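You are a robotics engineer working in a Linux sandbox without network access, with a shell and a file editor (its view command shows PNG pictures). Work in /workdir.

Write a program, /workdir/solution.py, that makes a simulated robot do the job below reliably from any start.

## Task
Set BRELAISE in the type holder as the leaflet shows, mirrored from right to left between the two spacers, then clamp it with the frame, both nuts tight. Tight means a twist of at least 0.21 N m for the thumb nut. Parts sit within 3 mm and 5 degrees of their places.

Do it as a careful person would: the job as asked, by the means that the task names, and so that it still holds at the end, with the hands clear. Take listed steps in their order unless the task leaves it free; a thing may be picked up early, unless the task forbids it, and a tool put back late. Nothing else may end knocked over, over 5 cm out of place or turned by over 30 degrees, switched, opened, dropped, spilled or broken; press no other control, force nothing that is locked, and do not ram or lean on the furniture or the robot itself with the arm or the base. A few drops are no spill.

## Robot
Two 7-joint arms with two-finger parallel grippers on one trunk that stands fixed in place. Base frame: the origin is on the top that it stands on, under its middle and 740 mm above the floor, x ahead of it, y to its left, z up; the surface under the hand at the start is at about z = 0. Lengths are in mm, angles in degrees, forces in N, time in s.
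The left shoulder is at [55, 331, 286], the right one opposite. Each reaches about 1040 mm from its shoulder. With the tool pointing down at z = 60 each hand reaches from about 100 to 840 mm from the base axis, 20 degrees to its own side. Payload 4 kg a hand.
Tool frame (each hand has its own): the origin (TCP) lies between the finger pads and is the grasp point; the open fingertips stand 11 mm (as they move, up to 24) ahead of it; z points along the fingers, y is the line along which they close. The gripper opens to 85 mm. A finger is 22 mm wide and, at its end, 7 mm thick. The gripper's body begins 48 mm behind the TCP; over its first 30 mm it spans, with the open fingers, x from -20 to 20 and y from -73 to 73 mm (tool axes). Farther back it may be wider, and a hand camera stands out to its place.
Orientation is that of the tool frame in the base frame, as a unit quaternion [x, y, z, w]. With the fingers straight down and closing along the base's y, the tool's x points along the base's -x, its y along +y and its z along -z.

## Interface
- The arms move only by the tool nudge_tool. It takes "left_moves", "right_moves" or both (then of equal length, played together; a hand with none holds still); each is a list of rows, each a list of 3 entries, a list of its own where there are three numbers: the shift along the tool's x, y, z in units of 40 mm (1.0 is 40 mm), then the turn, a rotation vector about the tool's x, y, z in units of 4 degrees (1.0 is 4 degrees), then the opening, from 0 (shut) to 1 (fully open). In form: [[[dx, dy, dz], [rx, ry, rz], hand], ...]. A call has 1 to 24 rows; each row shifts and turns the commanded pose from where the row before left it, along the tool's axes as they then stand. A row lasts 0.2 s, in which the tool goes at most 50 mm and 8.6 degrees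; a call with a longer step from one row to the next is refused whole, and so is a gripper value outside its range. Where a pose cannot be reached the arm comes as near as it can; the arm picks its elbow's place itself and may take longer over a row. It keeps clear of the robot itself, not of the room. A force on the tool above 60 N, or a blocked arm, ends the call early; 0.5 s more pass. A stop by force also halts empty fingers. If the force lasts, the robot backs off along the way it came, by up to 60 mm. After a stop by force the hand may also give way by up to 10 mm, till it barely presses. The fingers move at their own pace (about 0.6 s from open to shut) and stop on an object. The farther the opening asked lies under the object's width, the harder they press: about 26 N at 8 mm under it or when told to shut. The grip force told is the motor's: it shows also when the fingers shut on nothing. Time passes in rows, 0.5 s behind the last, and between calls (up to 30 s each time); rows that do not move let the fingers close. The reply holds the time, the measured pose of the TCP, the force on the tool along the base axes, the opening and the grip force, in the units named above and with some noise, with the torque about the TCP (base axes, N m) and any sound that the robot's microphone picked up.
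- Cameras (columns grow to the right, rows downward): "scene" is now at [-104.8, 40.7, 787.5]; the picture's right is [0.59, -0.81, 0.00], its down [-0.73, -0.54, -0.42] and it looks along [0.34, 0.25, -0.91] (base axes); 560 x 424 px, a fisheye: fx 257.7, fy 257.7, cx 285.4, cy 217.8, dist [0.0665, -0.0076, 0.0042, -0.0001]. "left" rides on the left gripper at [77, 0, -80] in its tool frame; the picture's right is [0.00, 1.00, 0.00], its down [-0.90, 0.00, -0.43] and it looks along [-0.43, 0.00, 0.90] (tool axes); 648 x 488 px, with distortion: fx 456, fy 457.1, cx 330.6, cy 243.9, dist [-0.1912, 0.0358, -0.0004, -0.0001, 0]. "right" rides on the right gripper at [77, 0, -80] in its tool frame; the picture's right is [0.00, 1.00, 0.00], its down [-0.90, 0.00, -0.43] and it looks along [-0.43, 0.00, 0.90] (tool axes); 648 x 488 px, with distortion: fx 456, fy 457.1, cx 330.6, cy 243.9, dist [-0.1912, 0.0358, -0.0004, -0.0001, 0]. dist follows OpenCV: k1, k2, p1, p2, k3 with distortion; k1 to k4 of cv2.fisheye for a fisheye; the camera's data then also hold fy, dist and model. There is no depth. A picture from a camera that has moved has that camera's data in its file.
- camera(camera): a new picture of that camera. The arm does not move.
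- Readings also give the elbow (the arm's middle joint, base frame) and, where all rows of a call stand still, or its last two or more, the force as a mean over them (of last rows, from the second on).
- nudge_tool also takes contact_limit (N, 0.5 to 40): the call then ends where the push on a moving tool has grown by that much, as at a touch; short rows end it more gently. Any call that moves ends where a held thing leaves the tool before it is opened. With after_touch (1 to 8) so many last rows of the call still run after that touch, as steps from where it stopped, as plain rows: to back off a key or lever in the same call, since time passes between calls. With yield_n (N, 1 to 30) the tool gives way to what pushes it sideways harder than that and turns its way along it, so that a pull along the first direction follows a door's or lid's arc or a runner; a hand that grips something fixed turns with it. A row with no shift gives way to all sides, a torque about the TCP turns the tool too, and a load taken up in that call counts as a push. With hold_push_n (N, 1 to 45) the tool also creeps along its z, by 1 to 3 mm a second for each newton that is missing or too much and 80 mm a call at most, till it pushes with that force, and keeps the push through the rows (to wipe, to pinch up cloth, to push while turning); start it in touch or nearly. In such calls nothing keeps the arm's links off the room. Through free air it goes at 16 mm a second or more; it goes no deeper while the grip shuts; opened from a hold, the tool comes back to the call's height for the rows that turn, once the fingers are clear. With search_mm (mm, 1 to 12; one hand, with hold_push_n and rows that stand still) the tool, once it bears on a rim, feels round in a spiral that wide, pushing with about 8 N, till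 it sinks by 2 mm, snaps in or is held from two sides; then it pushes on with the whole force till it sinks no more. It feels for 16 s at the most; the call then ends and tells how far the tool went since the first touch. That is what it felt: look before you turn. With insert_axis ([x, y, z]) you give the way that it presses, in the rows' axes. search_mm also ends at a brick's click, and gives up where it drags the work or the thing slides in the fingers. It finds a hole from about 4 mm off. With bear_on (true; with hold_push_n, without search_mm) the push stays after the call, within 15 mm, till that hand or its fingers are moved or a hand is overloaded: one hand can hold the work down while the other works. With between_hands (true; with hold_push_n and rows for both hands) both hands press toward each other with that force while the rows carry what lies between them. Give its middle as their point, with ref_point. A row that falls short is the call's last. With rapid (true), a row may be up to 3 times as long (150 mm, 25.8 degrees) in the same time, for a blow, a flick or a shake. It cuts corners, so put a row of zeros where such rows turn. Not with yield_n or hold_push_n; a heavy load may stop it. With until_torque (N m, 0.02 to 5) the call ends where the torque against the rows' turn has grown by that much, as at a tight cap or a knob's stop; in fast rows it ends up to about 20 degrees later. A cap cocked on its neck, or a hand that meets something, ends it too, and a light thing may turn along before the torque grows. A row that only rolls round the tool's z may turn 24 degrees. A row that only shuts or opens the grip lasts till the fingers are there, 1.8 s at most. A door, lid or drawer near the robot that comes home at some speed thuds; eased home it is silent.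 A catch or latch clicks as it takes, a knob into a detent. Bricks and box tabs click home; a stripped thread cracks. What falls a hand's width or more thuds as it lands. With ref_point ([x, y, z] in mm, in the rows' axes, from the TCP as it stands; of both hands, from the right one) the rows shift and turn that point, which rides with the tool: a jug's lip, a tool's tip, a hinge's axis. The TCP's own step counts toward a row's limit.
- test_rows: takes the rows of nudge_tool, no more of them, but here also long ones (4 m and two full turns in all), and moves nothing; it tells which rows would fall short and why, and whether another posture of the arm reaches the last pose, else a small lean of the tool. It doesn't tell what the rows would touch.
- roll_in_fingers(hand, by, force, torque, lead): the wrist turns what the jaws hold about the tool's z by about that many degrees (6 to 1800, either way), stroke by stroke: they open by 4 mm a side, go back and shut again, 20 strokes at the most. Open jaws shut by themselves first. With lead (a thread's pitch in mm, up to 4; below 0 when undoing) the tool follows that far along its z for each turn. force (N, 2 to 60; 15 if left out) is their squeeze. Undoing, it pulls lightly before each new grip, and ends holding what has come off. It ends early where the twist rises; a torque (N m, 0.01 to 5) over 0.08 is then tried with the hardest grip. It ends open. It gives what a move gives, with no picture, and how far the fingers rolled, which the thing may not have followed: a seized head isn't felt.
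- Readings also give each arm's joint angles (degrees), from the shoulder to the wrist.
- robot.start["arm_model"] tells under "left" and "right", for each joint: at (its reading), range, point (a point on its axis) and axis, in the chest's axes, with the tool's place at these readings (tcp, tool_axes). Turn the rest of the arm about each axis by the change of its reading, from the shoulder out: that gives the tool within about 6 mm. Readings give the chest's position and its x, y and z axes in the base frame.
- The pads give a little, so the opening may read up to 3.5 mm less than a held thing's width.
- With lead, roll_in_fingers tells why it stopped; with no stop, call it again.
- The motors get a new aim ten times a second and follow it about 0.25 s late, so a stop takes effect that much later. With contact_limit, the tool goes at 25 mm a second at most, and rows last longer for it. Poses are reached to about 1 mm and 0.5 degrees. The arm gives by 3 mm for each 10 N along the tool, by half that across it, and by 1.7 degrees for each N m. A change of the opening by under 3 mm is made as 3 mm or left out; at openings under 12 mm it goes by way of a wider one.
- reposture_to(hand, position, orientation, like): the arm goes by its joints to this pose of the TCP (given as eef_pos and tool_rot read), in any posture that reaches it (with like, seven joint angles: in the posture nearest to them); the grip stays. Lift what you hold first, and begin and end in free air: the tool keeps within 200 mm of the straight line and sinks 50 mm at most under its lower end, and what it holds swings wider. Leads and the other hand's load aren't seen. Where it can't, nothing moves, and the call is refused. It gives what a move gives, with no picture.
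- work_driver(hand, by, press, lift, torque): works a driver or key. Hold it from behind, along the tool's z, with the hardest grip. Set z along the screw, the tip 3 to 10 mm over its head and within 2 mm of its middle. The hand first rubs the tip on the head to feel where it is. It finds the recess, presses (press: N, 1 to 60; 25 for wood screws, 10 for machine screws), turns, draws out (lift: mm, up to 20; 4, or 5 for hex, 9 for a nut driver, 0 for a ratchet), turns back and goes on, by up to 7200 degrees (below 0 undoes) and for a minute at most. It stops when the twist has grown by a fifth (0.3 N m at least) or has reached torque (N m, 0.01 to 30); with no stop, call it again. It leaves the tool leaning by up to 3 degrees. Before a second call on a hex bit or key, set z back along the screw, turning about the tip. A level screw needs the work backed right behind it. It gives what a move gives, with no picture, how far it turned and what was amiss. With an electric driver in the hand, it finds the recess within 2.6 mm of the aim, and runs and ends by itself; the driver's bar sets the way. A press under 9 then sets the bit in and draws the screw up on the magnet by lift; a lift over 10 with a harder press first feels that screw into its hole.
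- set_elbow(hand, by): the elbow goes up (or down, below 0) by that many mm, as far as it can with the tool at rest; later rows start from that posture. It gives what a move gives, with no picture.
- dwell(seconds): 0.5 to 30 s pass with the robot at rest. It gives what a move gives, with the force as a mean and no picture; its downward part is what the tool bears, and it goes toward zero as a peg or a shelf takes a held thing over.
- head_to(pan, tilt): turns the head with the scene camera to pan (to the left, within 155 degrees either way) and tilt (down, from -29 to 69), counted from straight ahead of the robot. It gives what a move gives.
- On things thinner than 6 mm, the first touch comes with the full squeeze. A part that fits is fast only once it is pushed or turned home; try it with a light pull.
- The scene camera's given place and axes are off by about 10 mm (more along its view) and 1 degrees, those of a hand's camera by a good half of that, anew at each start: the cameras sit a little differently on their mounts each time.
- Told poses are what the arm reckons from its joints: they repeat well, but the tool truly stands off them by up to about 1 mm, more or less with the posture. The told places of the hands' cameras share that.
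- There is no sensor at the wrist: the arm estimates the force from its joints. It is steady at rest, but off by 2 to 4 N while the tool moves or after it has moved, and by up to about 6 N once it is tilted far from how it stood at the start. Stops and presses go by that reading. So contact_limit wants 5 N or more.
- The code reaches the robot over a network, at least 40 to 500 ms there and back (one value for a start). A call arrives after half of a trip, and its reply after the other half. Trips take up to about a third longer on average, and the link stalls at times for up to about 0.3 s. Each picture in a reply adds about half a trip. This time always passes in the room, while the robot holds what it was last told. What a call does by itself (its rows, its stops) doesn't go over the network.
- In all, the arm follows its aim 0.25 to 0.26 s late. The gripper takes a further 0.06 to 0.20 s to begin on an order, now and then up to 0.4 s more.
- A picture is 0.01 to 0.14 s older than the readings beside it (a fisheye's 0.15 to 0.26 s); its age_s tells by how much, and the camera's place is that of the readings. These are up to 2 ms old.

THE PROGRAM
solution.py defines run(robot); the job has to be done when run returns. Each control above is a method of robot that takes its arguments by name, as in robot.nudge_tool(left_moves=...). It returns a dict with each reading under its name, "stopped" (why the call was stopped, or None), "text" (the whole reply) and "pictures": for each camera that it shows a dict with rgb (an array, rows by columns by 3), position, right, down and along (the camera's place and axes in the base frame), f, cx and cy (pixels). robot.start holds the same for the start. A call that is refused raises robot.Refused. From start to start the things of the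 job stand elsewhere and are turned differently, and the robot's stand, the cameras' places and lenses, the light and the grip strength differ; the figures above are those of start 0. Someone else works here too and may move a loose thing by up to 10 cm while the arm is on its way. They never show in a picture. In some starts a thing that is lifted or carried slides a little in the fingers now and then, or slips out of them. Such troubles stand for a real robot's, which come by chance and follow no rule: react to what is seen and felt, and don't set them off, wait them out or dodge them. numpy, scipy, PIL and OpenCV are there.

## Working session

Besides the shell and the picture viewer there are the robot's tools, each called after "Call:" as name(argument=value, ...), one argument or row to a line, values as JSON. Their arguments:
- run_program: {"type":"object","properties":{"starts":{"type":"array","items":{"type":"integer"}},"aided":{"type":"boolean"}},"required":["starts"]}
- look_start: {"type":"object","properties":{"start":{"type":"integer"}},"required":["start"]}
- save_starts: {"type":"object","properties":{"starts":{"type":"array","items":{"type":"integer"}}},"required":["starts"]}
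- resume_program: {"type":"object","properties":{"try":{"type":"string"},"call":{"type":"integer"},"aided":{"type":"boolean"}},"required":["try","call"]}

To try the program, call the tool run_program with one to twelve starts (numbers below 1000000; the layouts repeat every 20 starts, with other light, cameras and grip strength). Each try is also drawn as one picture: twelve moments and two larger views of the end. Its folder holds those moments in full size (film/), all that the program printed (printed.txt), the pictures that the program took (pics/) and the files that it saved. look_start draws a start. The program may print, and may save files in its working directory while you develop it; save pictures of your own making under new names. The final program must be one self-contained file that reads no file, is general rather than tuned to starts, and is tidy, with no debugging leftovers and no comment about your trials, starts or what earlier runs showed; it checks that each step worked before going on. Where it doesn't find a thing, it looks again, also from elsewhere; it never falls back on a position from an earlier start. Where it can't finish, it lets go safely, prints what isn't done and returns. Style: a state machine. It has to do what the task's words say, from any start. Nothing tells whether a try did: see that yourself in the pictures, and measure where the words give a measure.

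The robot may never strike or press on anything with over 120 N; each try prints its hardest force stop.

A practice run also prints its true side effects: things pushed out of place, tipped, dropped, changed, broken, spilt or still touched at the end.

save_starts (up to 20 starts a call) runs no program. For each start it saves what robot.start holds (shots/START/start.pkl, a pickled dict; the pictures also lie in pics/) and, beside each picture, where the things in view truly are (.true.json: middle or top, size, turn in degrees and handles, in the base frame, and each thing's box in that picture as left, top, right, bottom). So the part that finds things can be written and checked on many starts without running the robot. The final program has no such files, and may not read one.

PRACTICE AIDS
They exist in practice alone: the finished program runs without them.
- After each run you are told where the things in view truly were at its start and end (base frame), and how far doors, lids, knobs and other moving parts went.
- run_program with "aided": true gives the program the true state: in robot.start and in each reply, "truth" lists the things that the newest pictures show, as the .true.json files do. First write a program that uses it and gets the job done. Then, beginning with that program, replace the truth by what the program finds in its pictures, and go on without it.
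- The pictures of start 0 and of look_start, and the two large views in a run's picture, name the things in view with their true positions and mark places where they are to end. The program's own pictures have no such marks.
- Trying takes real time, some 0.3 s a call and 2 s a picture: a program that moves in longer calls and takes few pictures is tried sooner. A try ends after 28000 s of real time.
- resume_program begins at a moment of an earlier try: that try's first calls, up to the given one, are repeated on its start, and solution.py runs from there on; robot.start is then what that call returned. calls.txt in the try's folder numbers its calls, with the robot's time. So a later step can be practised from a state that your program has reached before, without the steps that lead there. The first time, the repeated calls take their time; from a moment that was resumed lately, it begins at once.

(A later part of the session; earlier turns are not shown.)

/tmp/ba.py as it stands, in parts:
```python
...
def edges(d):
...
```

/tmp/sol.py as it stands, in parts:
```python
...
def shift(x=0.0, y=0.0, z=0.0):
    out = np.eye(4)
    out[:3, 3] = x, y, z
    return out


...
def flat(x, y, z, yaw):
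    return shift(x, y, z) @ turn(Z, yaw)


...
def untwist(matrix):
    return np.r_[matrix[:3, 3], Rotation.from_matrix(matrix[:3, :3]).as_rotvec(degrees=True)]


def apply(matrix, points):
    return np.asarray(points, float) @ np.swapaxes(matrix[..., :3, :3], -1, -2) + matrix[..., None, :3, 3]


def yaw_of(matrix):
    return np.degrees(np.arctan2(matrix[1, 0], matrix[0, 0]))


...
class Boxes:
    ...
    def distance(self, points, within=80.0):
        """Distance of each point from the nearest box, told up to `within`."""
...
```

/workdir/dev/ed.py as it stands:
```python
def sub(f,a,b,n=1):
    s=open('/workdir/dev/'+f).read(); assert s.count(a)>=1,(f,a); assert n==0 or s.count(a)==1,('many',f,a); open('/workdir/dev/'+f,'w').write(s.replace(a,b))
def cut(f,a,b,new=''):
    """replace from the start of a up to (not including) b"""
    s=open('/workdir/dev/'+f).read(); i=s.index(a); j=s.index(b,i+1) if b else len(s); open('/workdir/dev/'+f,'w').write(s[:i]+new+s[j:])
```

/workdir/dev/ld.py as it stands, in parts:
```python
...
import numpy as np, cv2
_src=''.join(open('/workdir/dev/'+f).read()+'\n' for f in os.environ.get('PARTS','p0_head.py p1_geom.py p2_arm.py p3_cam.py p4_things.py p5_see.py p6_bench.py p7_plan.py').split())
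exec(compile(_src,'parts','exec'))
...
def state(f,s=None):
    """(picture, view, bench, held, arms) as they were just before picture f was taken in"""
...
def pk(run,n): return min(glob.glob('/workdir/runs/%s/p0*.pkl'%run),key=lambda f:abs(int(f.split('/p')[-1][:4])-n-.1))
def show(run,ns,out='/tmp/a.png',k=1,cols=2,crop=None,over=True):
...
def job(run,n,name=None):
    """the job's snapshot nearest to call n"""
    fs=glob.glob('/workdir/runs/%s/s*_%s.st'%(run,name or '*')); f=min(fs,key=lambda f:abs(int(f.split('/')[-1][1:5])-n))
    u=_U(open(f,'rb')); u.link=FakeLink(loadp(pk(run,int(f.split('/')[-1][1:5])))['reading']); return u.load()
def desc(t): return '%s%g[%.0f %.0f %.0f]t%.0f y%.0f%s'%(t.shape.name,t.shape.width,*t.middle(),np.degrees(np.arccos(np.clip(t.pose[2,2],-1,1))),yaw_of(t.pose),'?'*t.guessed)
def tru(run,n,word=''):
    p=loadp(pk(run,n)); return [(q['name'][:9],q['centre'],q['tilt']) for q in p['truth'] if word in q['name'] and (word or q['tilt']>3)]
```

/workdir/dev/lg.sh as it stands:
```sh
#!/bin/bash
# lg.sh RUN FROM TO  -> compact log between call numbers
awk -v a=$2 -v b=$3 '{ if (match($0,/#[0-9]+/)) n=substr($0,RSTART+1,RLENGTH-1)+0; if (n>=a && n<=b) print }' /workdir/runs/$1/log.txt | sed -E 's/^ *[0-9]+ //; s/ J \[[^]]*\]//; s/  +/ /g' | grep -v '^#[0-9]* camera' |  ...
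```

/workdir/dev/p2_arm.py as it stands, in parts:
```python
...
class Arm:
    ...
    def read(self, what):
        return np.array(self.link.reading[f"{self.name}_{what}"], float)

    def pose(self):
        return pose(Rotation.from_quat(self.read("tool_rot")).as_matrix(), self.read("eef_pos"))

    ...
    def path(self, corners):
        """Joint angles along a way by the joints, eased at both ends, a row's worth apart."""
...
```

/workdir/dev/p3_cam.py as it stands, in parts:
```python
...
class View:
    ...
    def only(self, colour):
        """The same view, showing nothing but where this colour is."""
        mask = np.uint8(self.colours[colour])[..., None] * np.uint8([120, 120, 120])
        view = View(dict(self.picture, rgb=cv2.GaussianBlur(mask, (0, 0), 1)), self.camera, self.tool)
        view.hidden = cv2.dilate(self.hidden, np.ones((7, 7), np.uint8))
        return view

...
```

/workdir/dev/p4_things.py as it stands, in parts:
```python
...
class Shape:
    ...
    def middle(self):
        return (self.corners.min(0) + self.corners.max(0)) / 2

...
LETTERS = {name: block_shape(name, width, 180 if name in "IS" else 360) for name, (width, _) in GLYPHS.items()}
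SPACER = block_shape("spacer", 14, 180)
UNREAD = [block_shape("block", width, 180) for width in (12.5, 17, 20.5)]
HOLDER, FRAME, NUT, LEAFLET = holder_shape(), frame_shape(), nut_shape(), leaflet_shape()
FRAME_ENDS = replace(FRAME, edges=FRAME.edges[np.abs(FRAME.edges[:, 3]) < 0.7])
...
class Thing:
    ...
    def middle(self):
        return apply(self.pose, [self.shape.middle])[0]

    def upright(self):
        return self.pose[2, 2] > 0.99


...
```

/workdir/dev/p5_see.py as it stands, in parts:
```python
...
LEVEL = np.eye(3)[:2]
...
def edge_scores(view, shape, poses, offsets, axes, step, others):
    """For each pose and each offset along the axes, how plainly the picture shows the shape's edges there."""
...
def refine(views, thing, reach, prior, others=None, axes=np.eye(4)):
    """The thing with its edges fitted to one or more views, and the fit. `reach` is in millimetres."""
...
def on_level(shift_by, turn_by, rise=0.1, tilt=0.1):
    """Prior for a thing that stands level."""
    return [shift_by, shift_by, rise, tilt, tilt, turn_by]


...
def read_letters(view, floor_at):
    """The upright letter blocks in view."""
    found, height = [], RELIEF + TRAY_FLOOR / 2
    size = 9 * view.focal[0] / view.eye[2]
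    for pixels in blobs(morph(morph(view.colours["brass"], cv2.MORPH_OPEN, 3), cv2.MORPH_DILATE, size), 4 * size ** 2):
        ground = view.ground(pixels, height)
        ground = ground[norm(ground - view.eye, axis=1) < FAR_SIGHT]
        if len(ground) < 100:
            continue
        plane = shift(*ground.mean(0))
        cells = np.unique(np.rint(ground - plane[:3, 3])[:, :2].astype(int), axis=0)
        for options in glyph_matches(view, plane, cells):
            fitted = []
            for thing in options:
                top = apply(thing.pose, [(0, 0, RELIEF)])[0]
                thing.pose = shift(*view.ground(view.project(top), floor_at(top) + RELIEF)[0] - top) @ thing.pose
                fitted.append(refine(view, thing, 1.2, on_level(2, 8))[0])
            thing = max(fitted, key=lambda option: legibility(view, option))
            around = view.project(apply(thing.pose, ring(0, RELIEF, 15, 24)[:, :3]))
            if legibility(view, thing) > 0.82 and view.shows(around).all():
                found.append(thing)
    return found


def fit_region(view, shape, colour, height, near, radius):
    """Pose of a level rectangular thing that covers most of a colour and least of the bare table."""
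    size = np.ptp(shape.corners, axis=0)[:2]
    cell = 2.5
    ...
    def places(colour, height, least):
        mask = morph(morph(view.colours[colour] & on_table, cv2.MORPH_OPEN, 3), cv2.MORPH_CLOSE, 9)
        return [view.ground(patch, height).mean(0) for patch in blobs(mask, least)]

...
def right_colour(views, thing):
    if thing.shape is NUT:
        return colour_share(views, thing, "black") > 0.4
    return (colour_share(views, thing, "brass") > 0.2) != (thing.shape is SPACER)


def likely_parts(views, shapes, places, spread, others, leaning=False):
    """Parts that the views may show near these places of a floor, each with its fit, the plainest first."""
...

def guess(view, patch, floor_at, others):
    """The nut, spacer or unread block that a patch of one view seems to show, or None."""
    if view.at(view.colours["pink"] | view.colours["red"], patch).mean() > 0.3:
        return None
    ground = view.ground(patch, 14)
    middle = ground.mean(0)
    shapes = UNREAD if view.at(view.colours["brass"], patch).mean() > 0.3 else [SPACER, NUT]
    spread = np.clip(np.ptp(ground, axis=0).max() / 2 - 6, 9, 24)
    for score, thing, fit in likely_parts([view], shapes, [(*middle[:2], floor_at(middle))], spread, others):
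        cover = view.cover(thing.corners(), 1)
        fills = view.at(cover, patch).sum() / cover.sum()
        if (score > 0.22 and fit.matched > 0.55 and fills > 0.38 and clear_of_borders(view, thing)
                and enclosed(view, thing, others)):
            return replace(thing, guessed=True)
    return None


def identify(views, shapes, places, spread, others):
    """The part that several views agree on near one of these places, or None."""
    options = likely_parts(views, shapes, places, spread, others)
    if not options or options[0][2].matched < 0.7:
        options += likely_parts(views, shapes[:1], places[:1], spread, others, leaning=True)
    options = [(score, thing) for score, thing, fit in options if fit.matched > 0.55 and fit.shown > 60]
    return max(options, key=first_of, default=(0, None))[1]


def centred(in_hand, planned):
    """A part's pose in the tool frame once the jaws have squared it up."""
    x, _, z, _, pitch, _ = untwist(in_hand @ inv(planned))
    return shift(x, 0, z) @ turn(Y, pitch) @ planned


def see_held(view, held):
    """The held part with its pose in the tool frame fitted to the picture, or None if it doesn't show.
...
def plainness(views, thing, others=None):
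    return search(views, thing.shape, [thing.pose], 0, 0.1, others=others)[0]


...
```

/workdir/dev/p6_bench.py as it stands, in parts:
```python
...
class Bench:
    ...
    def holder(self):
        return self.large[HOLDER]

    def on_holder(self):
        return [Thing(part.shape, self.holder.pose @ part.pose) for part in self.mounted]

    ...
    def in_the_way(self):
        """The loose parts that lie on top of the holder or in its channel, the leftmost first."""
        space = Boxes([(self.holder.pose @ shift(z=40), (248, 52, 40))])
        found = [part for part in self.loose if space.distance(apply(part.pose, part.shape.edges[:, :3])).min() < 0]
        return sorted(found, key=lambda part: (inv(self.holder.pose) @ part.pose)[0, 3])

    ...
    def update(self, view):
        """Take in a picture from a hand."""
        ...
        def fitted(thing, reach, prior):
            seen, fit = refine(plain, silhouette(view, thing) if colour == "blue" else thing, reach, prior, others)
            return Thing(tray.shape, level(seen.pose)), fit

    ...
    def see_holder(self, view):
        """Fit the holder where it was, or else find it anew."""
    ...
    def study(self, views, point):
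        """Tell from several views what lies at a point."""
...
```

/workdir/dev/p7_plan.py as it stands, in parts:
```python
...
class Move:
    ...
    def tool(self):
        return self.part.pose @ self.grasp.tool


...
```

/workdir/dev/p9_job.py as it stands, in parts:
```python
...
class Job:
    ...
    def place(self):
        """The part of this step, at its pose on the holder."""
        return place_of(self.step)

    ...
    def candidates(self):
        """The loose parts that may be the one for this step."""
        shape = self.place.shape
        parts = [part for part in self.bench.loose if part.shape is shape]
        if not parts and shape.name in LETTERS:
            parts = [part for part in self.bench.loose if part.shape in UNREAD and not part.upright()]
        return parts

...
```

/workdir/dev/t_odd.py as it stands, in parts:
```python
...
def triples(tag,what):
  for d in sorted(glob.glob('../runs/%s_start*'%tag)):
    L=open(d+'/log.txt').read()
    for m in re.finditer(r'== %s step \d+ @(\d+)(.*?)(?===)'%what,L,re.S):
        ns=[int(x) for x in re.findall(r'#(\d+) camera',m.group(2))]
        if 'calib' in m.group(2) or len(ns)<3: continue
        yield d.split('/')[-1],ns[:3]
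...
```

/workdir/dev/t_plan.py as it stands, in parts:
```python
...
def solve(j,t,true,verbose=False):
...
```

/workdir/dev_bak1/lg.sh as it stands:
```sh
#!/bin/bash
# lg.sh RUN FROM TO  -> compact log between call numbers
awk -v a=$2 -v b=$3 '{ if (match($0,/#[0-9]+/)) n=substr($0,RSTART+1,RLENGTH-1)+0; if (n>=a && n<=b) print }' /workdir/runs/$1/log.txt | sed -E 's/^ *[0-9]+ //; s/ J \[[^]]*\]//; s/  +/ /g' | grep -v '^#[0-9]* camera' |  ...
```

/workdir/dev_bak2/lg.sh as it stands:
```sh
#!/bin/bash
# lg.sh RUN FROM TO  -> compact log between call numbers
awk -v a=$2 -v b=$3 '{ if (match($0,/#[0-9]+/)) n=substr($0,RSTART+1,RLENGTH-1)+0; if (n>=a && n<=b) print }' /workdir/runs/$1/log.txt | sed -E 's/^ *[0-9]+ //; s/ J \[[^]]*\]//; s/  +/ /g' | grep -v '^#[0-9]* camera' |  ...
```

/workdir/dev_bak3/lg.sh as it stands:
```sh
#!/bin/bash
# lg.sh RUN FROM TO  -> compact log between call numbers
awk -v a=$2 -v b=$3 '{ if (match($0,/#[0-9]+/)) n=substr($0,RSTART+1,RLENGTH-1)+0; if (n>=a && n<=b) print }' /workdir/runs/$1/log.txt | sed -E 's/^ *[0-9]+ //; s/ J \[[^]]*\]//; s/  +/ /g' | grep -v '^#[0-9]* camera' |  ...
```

```bash
cd /workdir/dev; python - <<'E'
from t_plan import *
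for run,n in (('017_start11',683),('017_start17',484),('017_start7',265),('017_start9',455)):
    j=job(run,n,'choose'); j.planner.failed=[]; c=j.bench.in_the_way() or j.candidates(); print(run,j.step,[desc(t) for t in c], tru(run,n-1))
    t=c[0]; print('  ',solve(j,t,j.place.shape))
E
./lg.sh 017_start10 306 309 200 | head -5; ./lg.sh 017_start9 348 354 150;./lg.sh 017_start9 255 258 150 | head -5; ./lg.sh 017_start6 135 139 150 | head; ./lg.sh 017_start17 428 431 150 | head -5
```

```text
017_start11 7 ['I12[185 49 19]t0 y87', 'L16[207 34 37]t0 y-93', 'A21[184 31 19]t0 y-96'] [('letter s ', [204.0, 73.0, 32.0], 19)]
   (False, ['NB', 'no hand can take the 1s'])
017_start17 7 ['I12[238 -209 20]t0 y-0', 'A21[256 -207 20]t0 y4', 'L16[276 -206 20]t0 y4', 'E17[294 -204 20]t0 y5', 'R19[313 -203 20]t0 y5'] [('letter s ', [289.0, -120.0, 9.0], 90)]
   (False, ['no hand can take the 1s'])
017_start7 7 ['I12[222 -111 20]t0 y85'] [('letter s ', [391.0, -61.0, 9.0], 90)]
   (False, ['no hand can take the 0s'])
017_start9 10 ['frame0[242 -377 17]t10 y115'] [('clamp fra', [241.0, -377.0, 15.0], 8), ('thumb nut', [310.0, -429.0, 15.0], 38)]
   (True, ['r w50 a12 o13 t24>20 lean0 z0.4 ->0 c187 1s', 'M t8 c33 1s'])
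#306 t727 nudge l 1 [399.6, -80.7, 29.0] F [-0.3, -1.2, 0.6] w 23.3 
#307 t729 nudge l 5 [399.3, -80.9, 85.0] F [-0.7, -0.8, 0.4] w 0.0 STOP stopped in row 5 (left hand): the held thing left the tool; the commanded pose is now the measured one ['stopped in row 5 (left 
!! Trouble the left hand was stopped: stopped in row 5 (left hand): the held thing left the tool; the commanded pose is now the measured one
== RECOVER step 4 @307
#308 t730 nudge l 3 [399.3, -80.9, 84.9] F [-0.7, -0.9, 0.4] w 0.0 
 holder [ 230.4 -140.44] -86.62 d [ 0.64 -0.16 0.08] loose TEsPn? h2
 mounted S [-0.2 0.4 -0.1 0. -0. -0.1]
== CHOOSE step 8 @348
 move right E [274.69 204.77 15.53] yaw 86 mounts True tilt 0 open 37 cost 16
== APPROACH step 8 @348
#349 t865 nudge r 12 [274.3, 201.5, 94.0] F [1.8, -1.0, -0.8] w 37.3 
 holder [ 230.4 -140.44] -86.62 d [0. 0. 0.] loose EPTsn? h1
== GRASP step 8 @350
#351 t870 nudge r 2 [274.2, 200.9, 71.4] F [0.5, -1.1, -0.7] w 37.3 
#352 t872 nudge r 7 {'contact_limit': 10} [274.3, 201.0, 39.1] F [0.5, 0.4, -2.0] w 37.3 
#353 t873 nudge r 1 [274.5, 201.1, 39.6] F [1.1, 0.4, -1.4] w 24.0 
#354 t875 nudge r 5 [274.1, 201.8, 89.7] F [1.3, 1.3, -1.8] w 0.0 STOP stopped in row 5 (right hand): the held thing left the tool; the commanded pose
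!! Trouble the right hand was stopped: stopped in row 5 (right hand): the held thing left the tool; the commanded pose is now the measured one
== RECOVER step 8 @354
#255 t621 nudge l 7 {'contact_limit': 10} [380.1, -40.2, 27.4] F [-0.3, -1.1, 2.2] w 35.6 
#256 t622 nudge l 1 [380.2, -40.2, 27.9] F [-0.2, -1.0, 2.4] w 23.2 
#257 t624 nudge l 5 [379.9, -39.8, 84.3] F [0.7, -0.1, 0.5] w 0.0 STOP stopped in row 5 (left hand): the held thing left the tool; the commanded pose 
!! Trouble the left hand was stopped: stopped in row 5 (left hand): the held thing left the tool; the commanded pose is now the measured one
== RECOVER step 4 @257
#135 t400 nudge l 2 [338.5, -97.2, 66.6] F [0.2, 0.0, 0.1] w 37.1 
#136 t402 nudge l 7 {'contact_limit': 10} [339.1, -96.8, 34.0] F [1.4, -0.4, -0.6] w 37.1 
#137 t403 nudge l 1 [339.2, -96.8, 34.4] F [1.4, -0.3, -0.3] w 24.0 
#138 t404 nudge l 5 [339.1, -96.5, 88.3] F [0.0, -1.3, 0.1] w 0.0 STOP stopped in row 5 (left hand): the held thing left the tool; the commanded pose 
!! Trouble the left hand was stopped: stopped in row 5 (left hand): the held thing left the tool; the commanded pose is now the measured one
== RECOVER step 2 @138
#139 t406 nudge l 3 [339.2, -96.6, 88.3] F [0.1, -1.6, 0.2] w 0.0 
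#428 t1196 nudge l 2 [360.6, -59.0, 60.5] F [0.7, -0.2, -0.6] w 35.5 
#429 t1198 nudge l 7 {'contact_limit': 10} [360.6, -59.0, 28.2] F [2.0, -1.3, 0.1] w 35.2 
#430 t1199 nudge l 1 [360.6, -59.0, 28.2] F [1.8, -1.1, 0.3] w 23.0 
#431 t1201 nudge l 5 [360.4, -58.7, 83.7] F [0.6, 0.1, -1.0] w 0.0 STOP stopped in row 5 (left hand): the held thing left the tool; the commanded pose
!! Trouble the left hand was stopped: stopped in row 5 (left hand): the held thing left the tool; the commanded pose is now the measured one
```

```bash
cd /workdir/dev; cat t_id.py; sed -n 1,30p t_odd.py; grep -n "def \|^class " p3_cam.py
```

```text
from t_odd import *
import ld,time,sys
from multiprocessing import Pool
def one(a):
    run,ns=a; j=job(run,ns[0]-2,'study'); pt=j.suspect
    S=[state(pk(run,n)) for n in ns]; vs=[s[1] for s in S]; b=S[-1][2]; b.hints=[]; b.see_holder(vs[-1])
    b.loose=[t for t in b.loose if not(t.shape.name in LETTERS and t.pose[2,3]<15 and abs((inv(b.holder.pose)@t.pose)[1,3])<25 and abs((inv(b.holder.pose)@t.pose)[0,3])<120)]
    rec=[]
    def idf(views,shapes,places,spread,others):
        for lean in (0,1):
            t=time.time(); o=likely_parts(views,shapes[len(shapes)//3:][:1] if lean else shapes,places[:1] if lean else places,spread,others,bool(lean))
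            rec.append((o[0][0],o[0][1],o[0][2].matched,o[0][2].shown,time.time()-t) if o else None)
    ld.identify=idf; b.study(vs,pt)
    T=[q for s in S for q in s[0]['truth'] if any(w in q['name'] for w in('block','spacer','nut')) and norm((pt-q['centre'])[:2])<22 and all(norm(m.middle()-q['centre'])>4 for m in b.on_holder()+[t for t in b.loose if not t.guessed])][:1]
    good=lambda r: bool(T) and norm(r[1].middle()-T[0]['centre'])<2.8 and (abs(np.degrees(np.arccos(r[1].pose[2,2].clip(-1,1)))-T[0]['tilt'])<7)
    return run[9:],ns[0],T and (T[0]['name'][5:9],T[0]['tilt']),[r and (round(r[0],2),round(r[2],2),r[3],good(r),round(r[4])) for r in rec]
if __name__=='__main__':
    cv2.setNumThreads(1)
    R=Pool(2).map(one,list(triples('017','STUDY')),1); pickle.dump(R,open('/tmp/id.pkl','wb'))
from ld import *
import re
def triples(tag,what):
  for d in sorted(glob.glob('../runs/%s_start*'%tag)):
    L=open(d+'/log.txt').read()
    for m in re.finditer(r'== %s step \d+ @(\d+)(.*?)(?===)'%what,L,re.S):
        ns=[int(x) for x in re.findall(r'#(\d+) camera',m.group(2))]
        if 'calib' in m.group(2) or len(ns)<3: continue
        yield d.split('/')[-1],ns[:3]
def views(run,ns):
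    S=[state(pk(run,n)) for n in ns]; H=[]
    for p,v,b,h,A in S: b.see_holder(v); H.append(b.holder.pose)
    b=S[-1][2]
    for s,h in zip(S,H): s[1].camera=b.holder.pose@inv(h)@s[1].camera
    return S,b,[s[1] for s in S]
if __name__=='__main__':
  out=[]
  for run,ns in triples('017','INSPECT'):
    S,b,vs=views(run,ns); pt,d=b.odd_spot(vs)
    T=[(q,apply(inv(b.holder.pose),[q['centre']])[0]) for s in S for q in s[0]['truth'] if any(w in q['name'] for w in('block','spacer','nut','frame'))]
    T=[(q,c) for q,c in T if abs(c[0])<125 and abs(c[1])<30 and all(norm(m.middle()-q['centre'])>2.5 for m in b.on_holder())]
    out.append((d,'%s@%d %.3f%s'%(run[9:],ns[0],d,' %s t%d miss %.0f'%(T[0][0]['name'][5:9],T[0][0]['tilt'],norm((pt-T[0][0]['centre'])[:2])) if T else '')))
  print(' | '.join(o for _,o in sorted(out)))
10:def told_pose(picture):
15:class View:
21:    def __init__(self, picture, camera, tool=None, white=(180, 180, 180)):
34:    def eye(self):
38:    def balanced(self):
42:    def colours(self):
52:    def steps(self):
61:    def worth(self, blur):
70:    def only(self, colour):
77:    def scale(self, point):
82:    def project(self, points):
100:    def rays(self, pixels):
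111:    def ground(self, pixels, height):
116:    def at(self, image, pixels):
121:    def shows(self, pixels):
125:    def cover(self, corners, grow=0, mask=None):
132:    def hide(self, corners, grow=3):
136:    def hide_capsules(self, capsules):
146:def sample(image, pixels):
158:def edge(a, b, spacing, trim=1.0):
167:def outline(length, width, z, spacing, trim=1.5):
172:def ring(x, z, radius, count):
178:def placed(matrix, edges):
182:def find_edges(view, edges, reach):
201:class Fit:
208:def fit_edges(model, prior, reaches, least_step=4.0, start=None):
216:    def pixels(at):
237:def pad_edges(opening):
246:class HandCamera:
249:    def __init__(self, picture, tool):
257:    def view(self, picture, tool, opening):
268:    def calibrate(self, shots):
279:        def model(values):
291:def table_colour(pixels):
299:def finger_probes(opening):
```

```bash
cd /workdir/dev; python - <<'E'
from ed import *
cut('p5_see.py','''    fitted = []
    for _, thing in sorted(rough''','def guess(','''    fitted = []
    for _, thing in sorted(rough, key=first_of)[-4 * len(views):]:
        if leaning:
            prior = [3, 3, 3, 10, 10, 10]
            thing = refine(views, thing, 3.5, prior, others)[0]
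        else:
            prior = on_level(2, 8, 0.1 + 0.9 * (len(views) > 1)) if thing.upright() else on_level(2, 8, 0.8, 4)
        thing, fit = refine(views, thing, 2, prior, others)
        if right_colour(views, thing) and others.distance(apply(thing.pose, thing.shape.edges[:, :3])).min() > -3:
            usual = thing.shape is SPACER and thing.upright()
            fitted.append((plainness(views, thing, others) + 0.03 * usual - 0.06 * leaning, thing, fit))
    return sorted(fitted, key=first_of, reverse=True)


''')
cut('p5_see.py','''    if not options or options[0][2].matched < 0.7:''','def centred(','''    score, thing, _ = options[0] if options else (0, Thing(shapes[len(shapes) // 3], shift(*places[0])), None)
    if score < 0.3 and (score > 0.14 or thing.shape in UNREAD):
        place = min(places, key=lambda place: norm(place - thing.middle() + [0, 0, 12]))
        options += likely_parts(views, [thing.shape], [place], spread, others, leaning=True)
    options = [(score, thing) for score, thing, fit in options if score > 0.21 and fit.matched > 0.48 and fit.shown > 60]
    thing = max(options, key=first_of, default=(0, None))[1]
    for floor in {place[2] for place in places} if thing and thing.upright() else ():
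        if abs(floor - thing.pose[2, 3]) < 3:
            thing.pose = flat(*thing.middle()[:2], floor, yaw_of(thing.pose))
    return thing


''')
E
cat > t_id.py <<'E'
from t_odd import *
import ld,time,sys
from multiprocessing import Pool
_idf=ld.identify
def one(a):
    run,ns=a; j=job(run,ns[0]-2,'study'); pt=j.suspect
    S=[state(pk(run,n)) for n in ns]; vs=[s[1] for s in S]; b=S[-1][2]; b.hints=[]; b.see_holder(vs[-1])
    b.loose=[t for t in b.loose if not(t.shape.name in LETTERS and t.pose[2,3]<15 and abs((inv(b.holder.pose)@t.pose)[1,3])<25 and abs((inv(b.holder.pose)@t.pose)[0,3])<120)]
    rec=[]
    def idf(*a):
        t=time.time(); r=_idf(*a); rec.extend([r,time.time()-t]); return None
    ld.identify=idf; b.study(vs,pt); r=rec[0]
    T=[q for s in S for q in s[0]['truth'] if any(w in q['name'] for w in('block','spacer','nut')) and norm((pt-q['centre'])[:2])<22 and all(norm(m.middle()-q['centre'])>4 for m in b.on_holder()+[t for t in b.loose if not t.guessed])][:1]
    good=bool(T) and bool(r) and norm(r.middle()-T[0]['centre'])<2.8 and (abs(np.degrees(np.arccos(r.pose[2,2].clip(-1,1)))-T[0]['tilt'])<7)
    return run[2:],ns[0],T and (T[0]['name'][5:9],T[0]['centre'],T[0]['tilt']),r and desc(r),good or (not T and not r),round(rec[1])
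if __name__=='__main__':
    cv2.setNumThreads(1)
    R=Pool(2).map(one,list(triples(sys.argv[1],'STUDY')),1); pickle.dump(R,open('/tmp/id.pkl','wb'))
    print(len(R),'good',sum(r[4] for r in R),'time',sum(r[5] for r in R))
    for r in R:
        if not r[4]: print(r)
E
export OMP_NUM_THREADS=1 OPENBLAS_NUM_THREADS=1; nohup python t_id.py 017 > /tmp/id.out 2>&1 &
cd /workdir/dev; ./lg.sh 017_start2 398 448 150 | grep -v "holder \[" | head -70
```

```text
#398 t1018 nudge r 8 [286.6, -282.1, 243.9] F [-0.8, -0.2, -1.6] w 85.1 
== CHOOSE step 10 @399
 move right frame [ 255.38 -303.83 3.02] yaw -130 mounts True tilt 16 open 63 cost 49
== APPROACH step 10 @399
#400 t1025 nudge r 8 [282.1, -272.4, 76.8] F [0.3, 0.3, -0.9] w 63.4 
== CHOOSE step 10 @401
 move right frame [ 256.6 -303.93 11.33] yaw -130 mounts True tilt 21 open 63 cost 32
== APPROACH step 10 @401
#402 t1030 nudge r 1 [286.4, -267.8, 76.2] F [0.9, 0.6, -0.3] w 63.4 
== GRASP step 10 @403
#404 t1035 nudge r 2 [277.5, -279.0, 55.6] F [0.6, 1.8, -0.5] w 63.4 
#405 t1037 nudge r 7 {'contact_limit': 10} [270.6, -287.1, 24.4] F [0.7, 0.5, -0.8] w 63.4 
#406 t1039 nudge r 1 [270.6, -287.0, 24.5] F [0.4, 0.4, -0.3] w 50.2 
#407 t1041 nudge r 5 [270.0, -287.2, 81.5] F [0.8, 1.5, -1.4] w 50.2 
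== LAY_FRAME step 10 @407
#408 t1044 nudge r 11 [189.6, -155.9, 78.5] F [-0.6, 1.5, -0.9] w 50.2 
#410 t1049 nudge r 2 [188.8, -157.7, 64.6] F [-0.4, 1.9, -1.3] w 50.2 
 miss [ 0.53 -0.34 0.27 0.21 0.08 -0.23] aim-pose [ 0.57 -0.25 -0.24]
#412 t1053 nudge r 1 [188.8, -157.9, 64.4] F [0.1, 1.8, -1.6] w 50.2 
 miss [ 0.73 -0.35 0.07 0.21 0.08 -0.23] aim-pose [ 0.77 0.35 -0.26]
#413 t1054 nudge r 1 [188.9, -157.0, 64.2] F [0.9, 0.4, -3.4] w 50.2 
 miss [-0.2 -0.42 -0.17 -0.36 0.17 -0.31] aim-pose [ 0.87 -0.02 -0.13]
#414 t1055 nudge r 1 [189.7, -157.4, 64.4] F [-0.2, 2.2, -2.5] w 50.2 
 miss [ 0.38 0.73 0.25 0.05 -0.34 0.24] aim-pose [ 0.2 0.29 -0.27]
#415 t1056 nudge r 1 [188.8, -157.4, 64.1] F [-1.2, 2.0, -3.3] w 50.2 
 miss [ 0.36 -0.17 21.55 0.05 -0.34 0.24] aim-pose [ 0.67 0.47 -0.04]
#416 t1057 nudge r 4 [188.6, -157.3, 60.7] F [-0.6, 1.0, 11.0] w 50.2 
 miss [ 0.24 -0.32 4.14 0.17 -0.18 0.13] aim-pose [ 0.87 0.37 -4.2 ]
#418 t1062 nudge r 4 [188.7, -157.3, 64.3] F [-0.5, 1.4, -2.1] w 50.2 
#419 t1062 nudge r 1 [188.6, -157.3, 64.2] F [-0.5, 1.4, -2.1] w 50.2 
 miss [ 0.09 -0.28 -0.02 -0.01 -0.03 0.25] aim-pose [0.43 0.2 0.04]
#421 t1066 nudge r 1 [188.8, -157.3, 63.9] F [-1.0, 0.1, -3.0] w 50.2 
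 miss [ 0.05 -0.27 -0.39 0.06 0.13 -0.23] aim-pose [0.5 0.27 0.36]
#422 t1067 nudge r 1 [188.8, -157.3, 64.5] F [-0.3, 0.3, -2.3] w 50.2 
 miss [ 0.05 -0.27 0.21 0.06 0.13 -0.23] aim-pose [ 0.63 0.33 -0.01]
#423 t1068 nudge r 1 [188.7, -157.2, 64.1] F [-0.8, 2.4, -2.5] w 50.2 
 miss [ 0.1 -0.18 0.03 -0.01 -0.37 0.26] aim-pose [0.86 0.3 0.21]
#424 t1069 nudge r 1 [189.7, -157.4, 64.7] F [-0.6, 1.5, -2.2] w 50.2 
 miss [ 0.13 0.75 21.94 0.02 0.29 0.09] aim-pose [ 0.07 0.5 -0.3 ]
#425 t1070 nudge r 4 [189.3, -157.6, 60.7] F [1.1, -1.0, 10.7] w 50.2 
 miss [ 0.67 0.27 4.13 -0.03 -0.32 0.18] aim-pose [ 0.47 0.7 -4.24]
#427 t1075 nudge r 4 [189.3, -156.6, 63.9] F [0.7, 1.2, -2.5] w 50.2 
#428 t1076 nudge r 1 [188.4, -157.5, 64.5] F [-1.1, 2.6, -3.3] w 50.2 
 miss [ 0.09 -0.2 0.2 -0.03 0.08 0.26] aim-pose [ 0.68 0.47 -0.19]
#430 t1080 nudge r 1 [188.6, -157.6, 64.2] F [-1.1, 1.3, -1.6] w 50.2 
 miss [ 0.19 -0.2 -0.1 0.04 0.08 -0.22] aim-pose [ 0.69 0.65 -0.05]
#431 t1081 nudge r 1 [188.5, -157.5, 64.2] F [-1.1, 1.2, -1.5] w 50.2 
 miss [ 0.09 -0.29 -0.1 0.04 0.08 -0.22] aim-pose [ 0.86 0.71 -0.01]
#432 t1082 nudge r 1 [188.4, -157.6, 64.2] F [-1.1, 0.9, -2.4] w 50.2 
 miss [ 0.33 -0.24 0.12 -0.02 -0.41 0.18] aim-pose [1.1 0.89 0.03]
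 miss [ 0.33 -0.24 21.72 -0.02 -0.41 0.18] aim-pose [1.1 0.89 0.03]
#433 t1087 nudge r 23 [189.0, -156.8, 60.7] F [-1.0, 1.5, 11.7] w 50.2 
 miss [-0.28 -0.03 4.23 0.2 -0.24 0.27] aim-pose [ 0.5 0.09 -4.19]
#435 t1092 nudge r 4 [189.1, -156.6, 64.0] F [-0.6, 1.6, -3.7] w 50.2 
#436 t1093 nudge r 1 [188.9, -157.9, 64.5] F [-0.3, 0.6, -2.2] w 50.2 
 miss [ 0.08 0.22 0.35 0.07 -0.15 0.42] aim-pose [ 0.32 0.75 -0.33]
#438 t1096 nudge r 1 [189.1, -157.8, 64.1] F [0.1, 0.9, -3.6] w 50.2 
 miss [-0.05 0.17 -0.09 0.07 -0.06 -0.15] aim-pose [ 0.12 0.67 -0.12]
 miss [-0.05 0.17 21.51 0.07 -0.06 -0.15] aim-pose [ 0.12 0.67 -0.12]
#439 t1102 nudge r 22 [188.9, -156.7, 60.6] F [0.8, 2.0, 10.4] w 50.2 
 miss [-0.77 -0.22 4.3 0.24 -0.25 -0.2 ] aim-pose [ 0.32 -0.43 -4.13]
#441 t1106 nudge r 4 [189.0, -157.0, 63.7] F [-1.1, 1.4, -3.4] w 50.2 
#442 t1106 nudge r 1 [189.0, -158.0, 63.1] F [-0.4, 1.3, -2.3] w 50.2 
 miss [ 0.8 -0.21 -0.93 0.18 -0.07 -0.12] aim-pose [0.13 0.47 0.91]
#444 t1110 nudge r 1 [188.9, -157.1, 64.4] F [-0.9, 1.0, -2.6] w 50.2 
 miss [-0.11 -0.29 0.37 0.18 -0.07 -0.12] aim-pose [0.36 0.11 0.29]
!! Trouble the frame doesn't go down
== RECOVER step 10 @444
#445 t1111 nudge r 3 [188.9, -157.2, 64.3] F [-0.9, 0.9, -2.5] w 50.2 
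#446 t1112 nudge r 1 [188.7, -157.4, 74.6] F [-0.9, 0.7, -2.3] w 50.2 
```

```bash
cd /workdir/dev; python - <<'E'
from ld import *
show('017_start2',[399,401,403,417])
for n in (401,403,417):
    p,v,b,h,A=state(pk('017_start2',n)); print(n,tru('017_start2',n,'frame'),[q.get('turn') for q in p['truth'] if 'frame' in q['name']],h and desc(Thing(h.shape,v.tool@h.pose)),b.holder.pose[:3,3],tru('017_start2',n,'type holder'))
E
```

```text
401 [('clamp fra', [257.0, -304.0, 13.0], 4)] [None] None [ 189.15 -183.16    0.  ] [('type hold', [229.0, -182.0, 22.0], 0)]
403 [('clamp fra', [257.0, -304.0, 13.0], 4)] [None] None [ 190.53 -182.48    0.  ] [('type hold', [229.0, -182.0, 22.0], 0)]
417 [('clamp fra', [190.0, -177.0, 47.0], 0)] [None] frame0[189 -182 46]t0 y-88 [ 189.85 -182.26    0.  ] [('type hold', [229.0, -182.0, 22.0], 0)]
```

View /tmp/a.png

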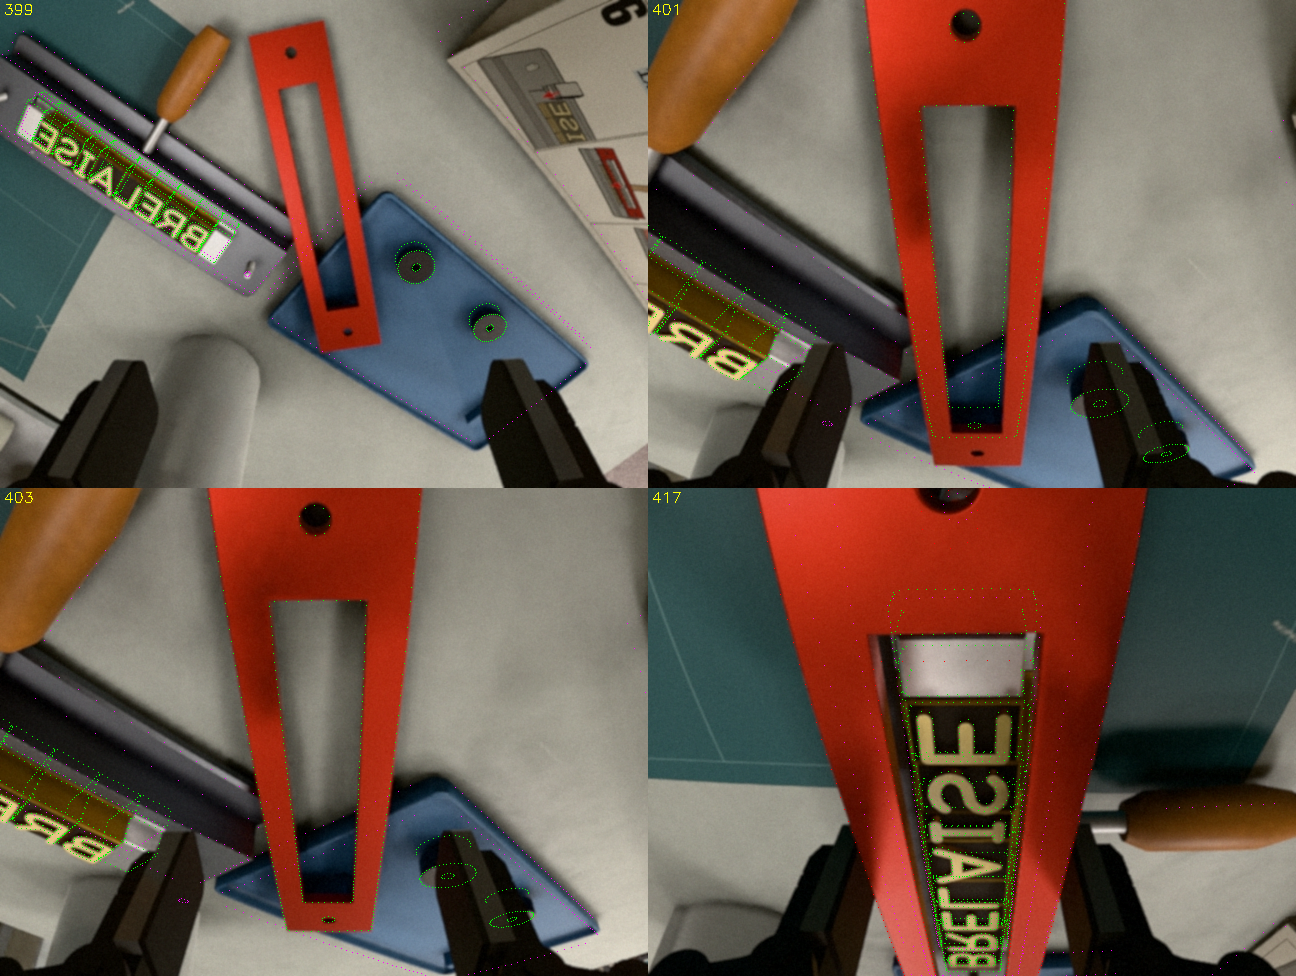

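```bash
cd /workdir/dev; cat held_stats.py; python - <<'E'
from ld import *
for n in (403,409,411,417):
    p,v,b,h,A=state(pk('017_start2',n))
    if not h: b.update(v); print([desc(t) for t in b.loose if t.shape is FRAME]); continue
    e=Thing(FRAME,v.tool@h.pose)
    xs=np.arange(-12,12.1,.5)
    sc=edge_scores(v,FRAME_ENDS,np.array([e.pose@shift(x) for x in xs]),np.zeros((1,2)),LEVEL,.5,None)[:,0]
    print(n,e.middle(),tru('017_start2',n,'frame'),xs[sc.argmax()],sc.max(),sc[24],untwist(h.pose))
E
```

```text
from ld import *
import re,sys
for run in sys.argv[1:]:
    out=[];first=None;line=''
    for f in sorted(glob.glob('../runs/%s/p0*.pkl'%run)):
        p=pickle.load(open(f,'rb')); e=p['extra']; h=f[:-4].split('_')[-1]
        if h=='scene': continue
        if not e['held']:
            if first is not None: out.append(line)
            first=None; continue
        r=p['reading']; T=pose(Rotation.from_quat(r[h+'_tool_rot']).as_matrix(),r[h+'_eef_pos'])
        if first is None: first=th(e['held']); line='%s@%s:'%(first.shape.name[:2],f.split('/p')[-1][1:4]); last=None
        t=Thing(first.shape,T@first.pose); c=t.middle()
        tr=min((q for q in p['truth'] or [] if any(w in q['name'] for w in ('block','spacer','nut','frame'))),key=lambda q:norm(c-q['centre']),default=None)
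        if not tr: continue
        d=(np.array(tr['centre'])-c)@T[:3,:3]; dt=tr['tilt']-np.degrees(np.arccos(t.pose[2,2]))
        s=' (%.0f,%.0f,%.0f)'%(d[0],d[2],dt)
        if (norm(d[[0,2]])>1.7 or abs(dt)>2.5) and (last is None or norm(np.r_[d,dt/2]-last)>1.5): line+=s; last=np.r_[d,dt/2]
    print(run,' '.join(l if '(' in l else l[:1] for l in out))
['frame0[253 -308 11]t4 y50']
409 [ 190.25 -182.1    63.45] [('clamp fra', [190.0, -176.0, 65.0], 0)] -5.5 0.09492897987365723 -0.008340132422745228 [ -20.27    0.     24.53   -0.   -164.04   -0.  ]
411 [ 189.51 -183.26   50.25] [('clamp fra', [189.0, -178.0, 51.0], 0)] -5.5 0.09425537288188934 -0.035423602908849716 [ -20.03   -0.07   23.53    0.34 -164.58    0.19]
417 [ 189.49 -182.45   46.47] [('clamp fra', [190.0, -177.0, 47.0], 0)] -5.0 0.10876639187335968 -0.03437905013561249 [ -19.62   -0.06   23.36    0.37 -164.56    0.25]
```

```bash
cd /workdir/dev; sed -n 38,76p p3_cam.py; python - <<'E'
from ld import *
import re
for d in sorted(glob.glob('../runs/01[3-7]_*')):
    L=open(d+'/log.txt').read(); run=d.split('/')[-1]; out=[]
    for m in re.finditer(r'== LAY_FRAME step \d+ @(\d+)(.*?)(?===)',L,re.S):
        for n in [int(x) for x in re.findall(r'#(\d+) camera',m.group(2))][:5]:
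            try: p,v,b,h,A=state(pk(run,n))
            except Exception as e: continue
            h=see_held(v,h) or h; e=Thing(FRAME,v.tool@h.pose); xs=np.arange(-12,12.1,.5); s=''
            for w in (v,v.only('red')):
                sc=edge_scores(w,FRAME_ENDS,np.array([e.pose@shift(x) for x in xs]),np.zeros((1,2)),LEVEL,.5,None)[:,0]
                s+='%.1f:%.2f/%.2f '%(xs[sc.argmax()],sc.max(),sc[np.abs(xs-xs[sc.argmax()])>2].max())
            out.append(s)
    if out: print(run,'| '.join(out))
E
```

```text
    def balanced(self):
        return cv2.GaussianBlur(self.rgb / self.white, (0, 0), 0.8)

    @cached_property
    def colours(self):
        """Masks of the colours by which the things are told apart."""
        hue, saturation, value = np.moveaxis(cv2.cvtColor(self.balanced, cv2.COLOR_RGB2HSV), -1, 0)
        masks = {name: (np.abs(wrap(hue - middle)) < reach) & (saturation > pale) & (value > dark)
                 for name, (middle, reach, pale, dark) in COLOURS.items()}
        masks["table"] = (saturation < 0.07) & (np.abs(value - 0.95) < 0.3)
        masks["black"] = (saturation < 0.3) & (value < 0.65)
        return {name: mask & (self.hidden == 0) for name, mask in masks.items()}

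    @cached_property
    def steps(self):
        """For eight directions, how plainly each pixel shows an edge across it, from 0 to 1."""
        dx, dy = (cv2.Sobel(self.tone, -1, *order, scale=1 / 8) for order in ((1, 0), (0, 1)))
        xx, xy, yy = (cv2.GaussianBlur(part.mean(2), (0, 0), 0.8) for part in (dx * dx, dx * dy, dy * dy))
        strength = np.sqrt(np.maximum([xx * np.cos(a) ** 2 + xy * np.sin(2 * a) + yy * np.sin(a) ** 2
                                       for a in np.arange(8) * np.pi / 8], 0))
        excess = np.maximum(strength - 1.6 * np.roll(strength, 4, 0) - 0.3, 0)
        return (excess / (excess + 2.5)).astype(np.float32)

    def worth(self, blur):
        """The steps, spread by `blur` pixels, as a score for each direction and pixel."""
        if blur not in self.blurred:
            steps, spot = self.steps, np.ones((2 * int(blur + 0.4) + 1,) * 2, np.uint8)
            if blur > 0.7:
                steps = np.array([(cv2.dilate(image, spot) + cv2.GaussianBlur(image, (0, 0), blur)) / 2 for image in steps])
            self.blurred[blur] = ((steps - 0.5 * steps.mean(0) - 0.12) * (self.hidden == 0)).reshape(8, -1)
        return self.blurred[blur]

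    def only(self, colour):
        """The same view, showing nothing but where this colour is."""
        mask = np.uint8(self.colours[colour])[..., None] * np.uint8([120, 120, 120])
        view = View(dict(self.picture, rgb=cv2.GaussianBlur(mask, (0, 0), 1)), self.camera, self.tool)
        view.hidden = cv2.dilate(self.hidden, np.ones((7, 7), np.uint8))
        return view
Traceback (most recent call last):
  File "<stdin>", line 4, in <module>
FileNotFoundError: [Errno 2] No such file or directory: '../runs/013_start3/log.txt'
```

```bash
cd /workdir/dev; python - <<'E'
from ld import *
import re
for d in sorted(glob.glob('../runs/01[4-7]_*')):
    if not os.path.exists(d+'/log.txt'): continue
    L=open(d+'/log.txt').read(); run=d.split('/')[-1]; out=[]
    for m in re.finditer(r'== LAY_FRAME step \d+ @(\d+)(.*?)(?===)',L,re.S):
        for n in [int(x) for x in re.findall(r'#(\d+) camera',m.group(2))][:5]:
            try: p,v,b,h,A=state(pk(run,n))
            except Exception as e: continue
            h=see_held(v,h) or h; e=Thing(FRAME,v.tool@h.pose); xs=np.arange(-12,12.1,.5); s=''
            for w in (v,v.only('red')):
                sc=edge_scores(w,FRAME_ENDS,np.array([e.pose@shift(x) for x in xs]),np.zeros((1,2)),LEVEL,.5,None)[:,0]
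                s+='%.1f:%.2f/%.2f '%(xs[sc.argmax()],sc.max(),sc[np.abs(xs-xs[sc.argmax()])>2].max())
            out.append(s)
    if out: print(run,'| '.join(out))
E
```

```text
015_start13 0.0:0.10/0.04 0.0:0.10/-0.02 | 0.0:0.12/0.05 0.0:0.10/-0.02 | 0.0:0.11/0.03 0.5:0.11/-0.01 | 0.0:0.09/0.06 0.0:0.10/-0.02 
015_start15 6.0:0.09/0.03 6.5:0.10/0.02 | 0.0:0.09/0.05 0.0:0.10/-0.02 | 0.0:0.09/0.06 0.0:0.10/-0.02 | 0.0:0.10/0.09 0.0:0.10/-0.02 
015_start3 7.0:0.16/0.03 7.0:0.17/0.00 | 0.0:0.15/0.00 0.0:0.17/0.03 | -0.5:0.15/0.04 0.0:0.16/0.01 | 0.0:0.15/0.02 0.0:0.17/0.01 
016_start13 0.0:0.10/0.05 0.0:0.10/-0.02 | 0.0:0.11/0.05 0.0:0.10/-0.02 | 0.0:0.11/0.05 0.0:0.10/-0.02 | -1.0:0.11/-0.02 -0.5:0.10/-0.02 | 0.5:0.11/-0.02 1.0:0.11/-0.02 
016_start15 0.5:0.09/0.04 0.0:0.10/-0.02 | 0.0:0.10/0.05 0.0:0.10/-0.02 | 0.0:0.10/0.05 0.0:0.10/-0.02 | 0.0:0.11/-0.01 -1.0:0.08/-0.01 | 0.5:0.11/-0.02 1.0:0.11/-0.01 
017_start2 -5.5:0.10/0.03 -5.5:0.12/-0.01 | -5.0:0.11/0.04 -5.0:0.12/-0.02 | -5.0:0.11/0.05 -5.0:0.12/-0.01 | -5.0:0.11/0.04 -5.0:0.12/-0.02 | -5.0:0.10/0.05 -5.0:0.12/-0.02 
```

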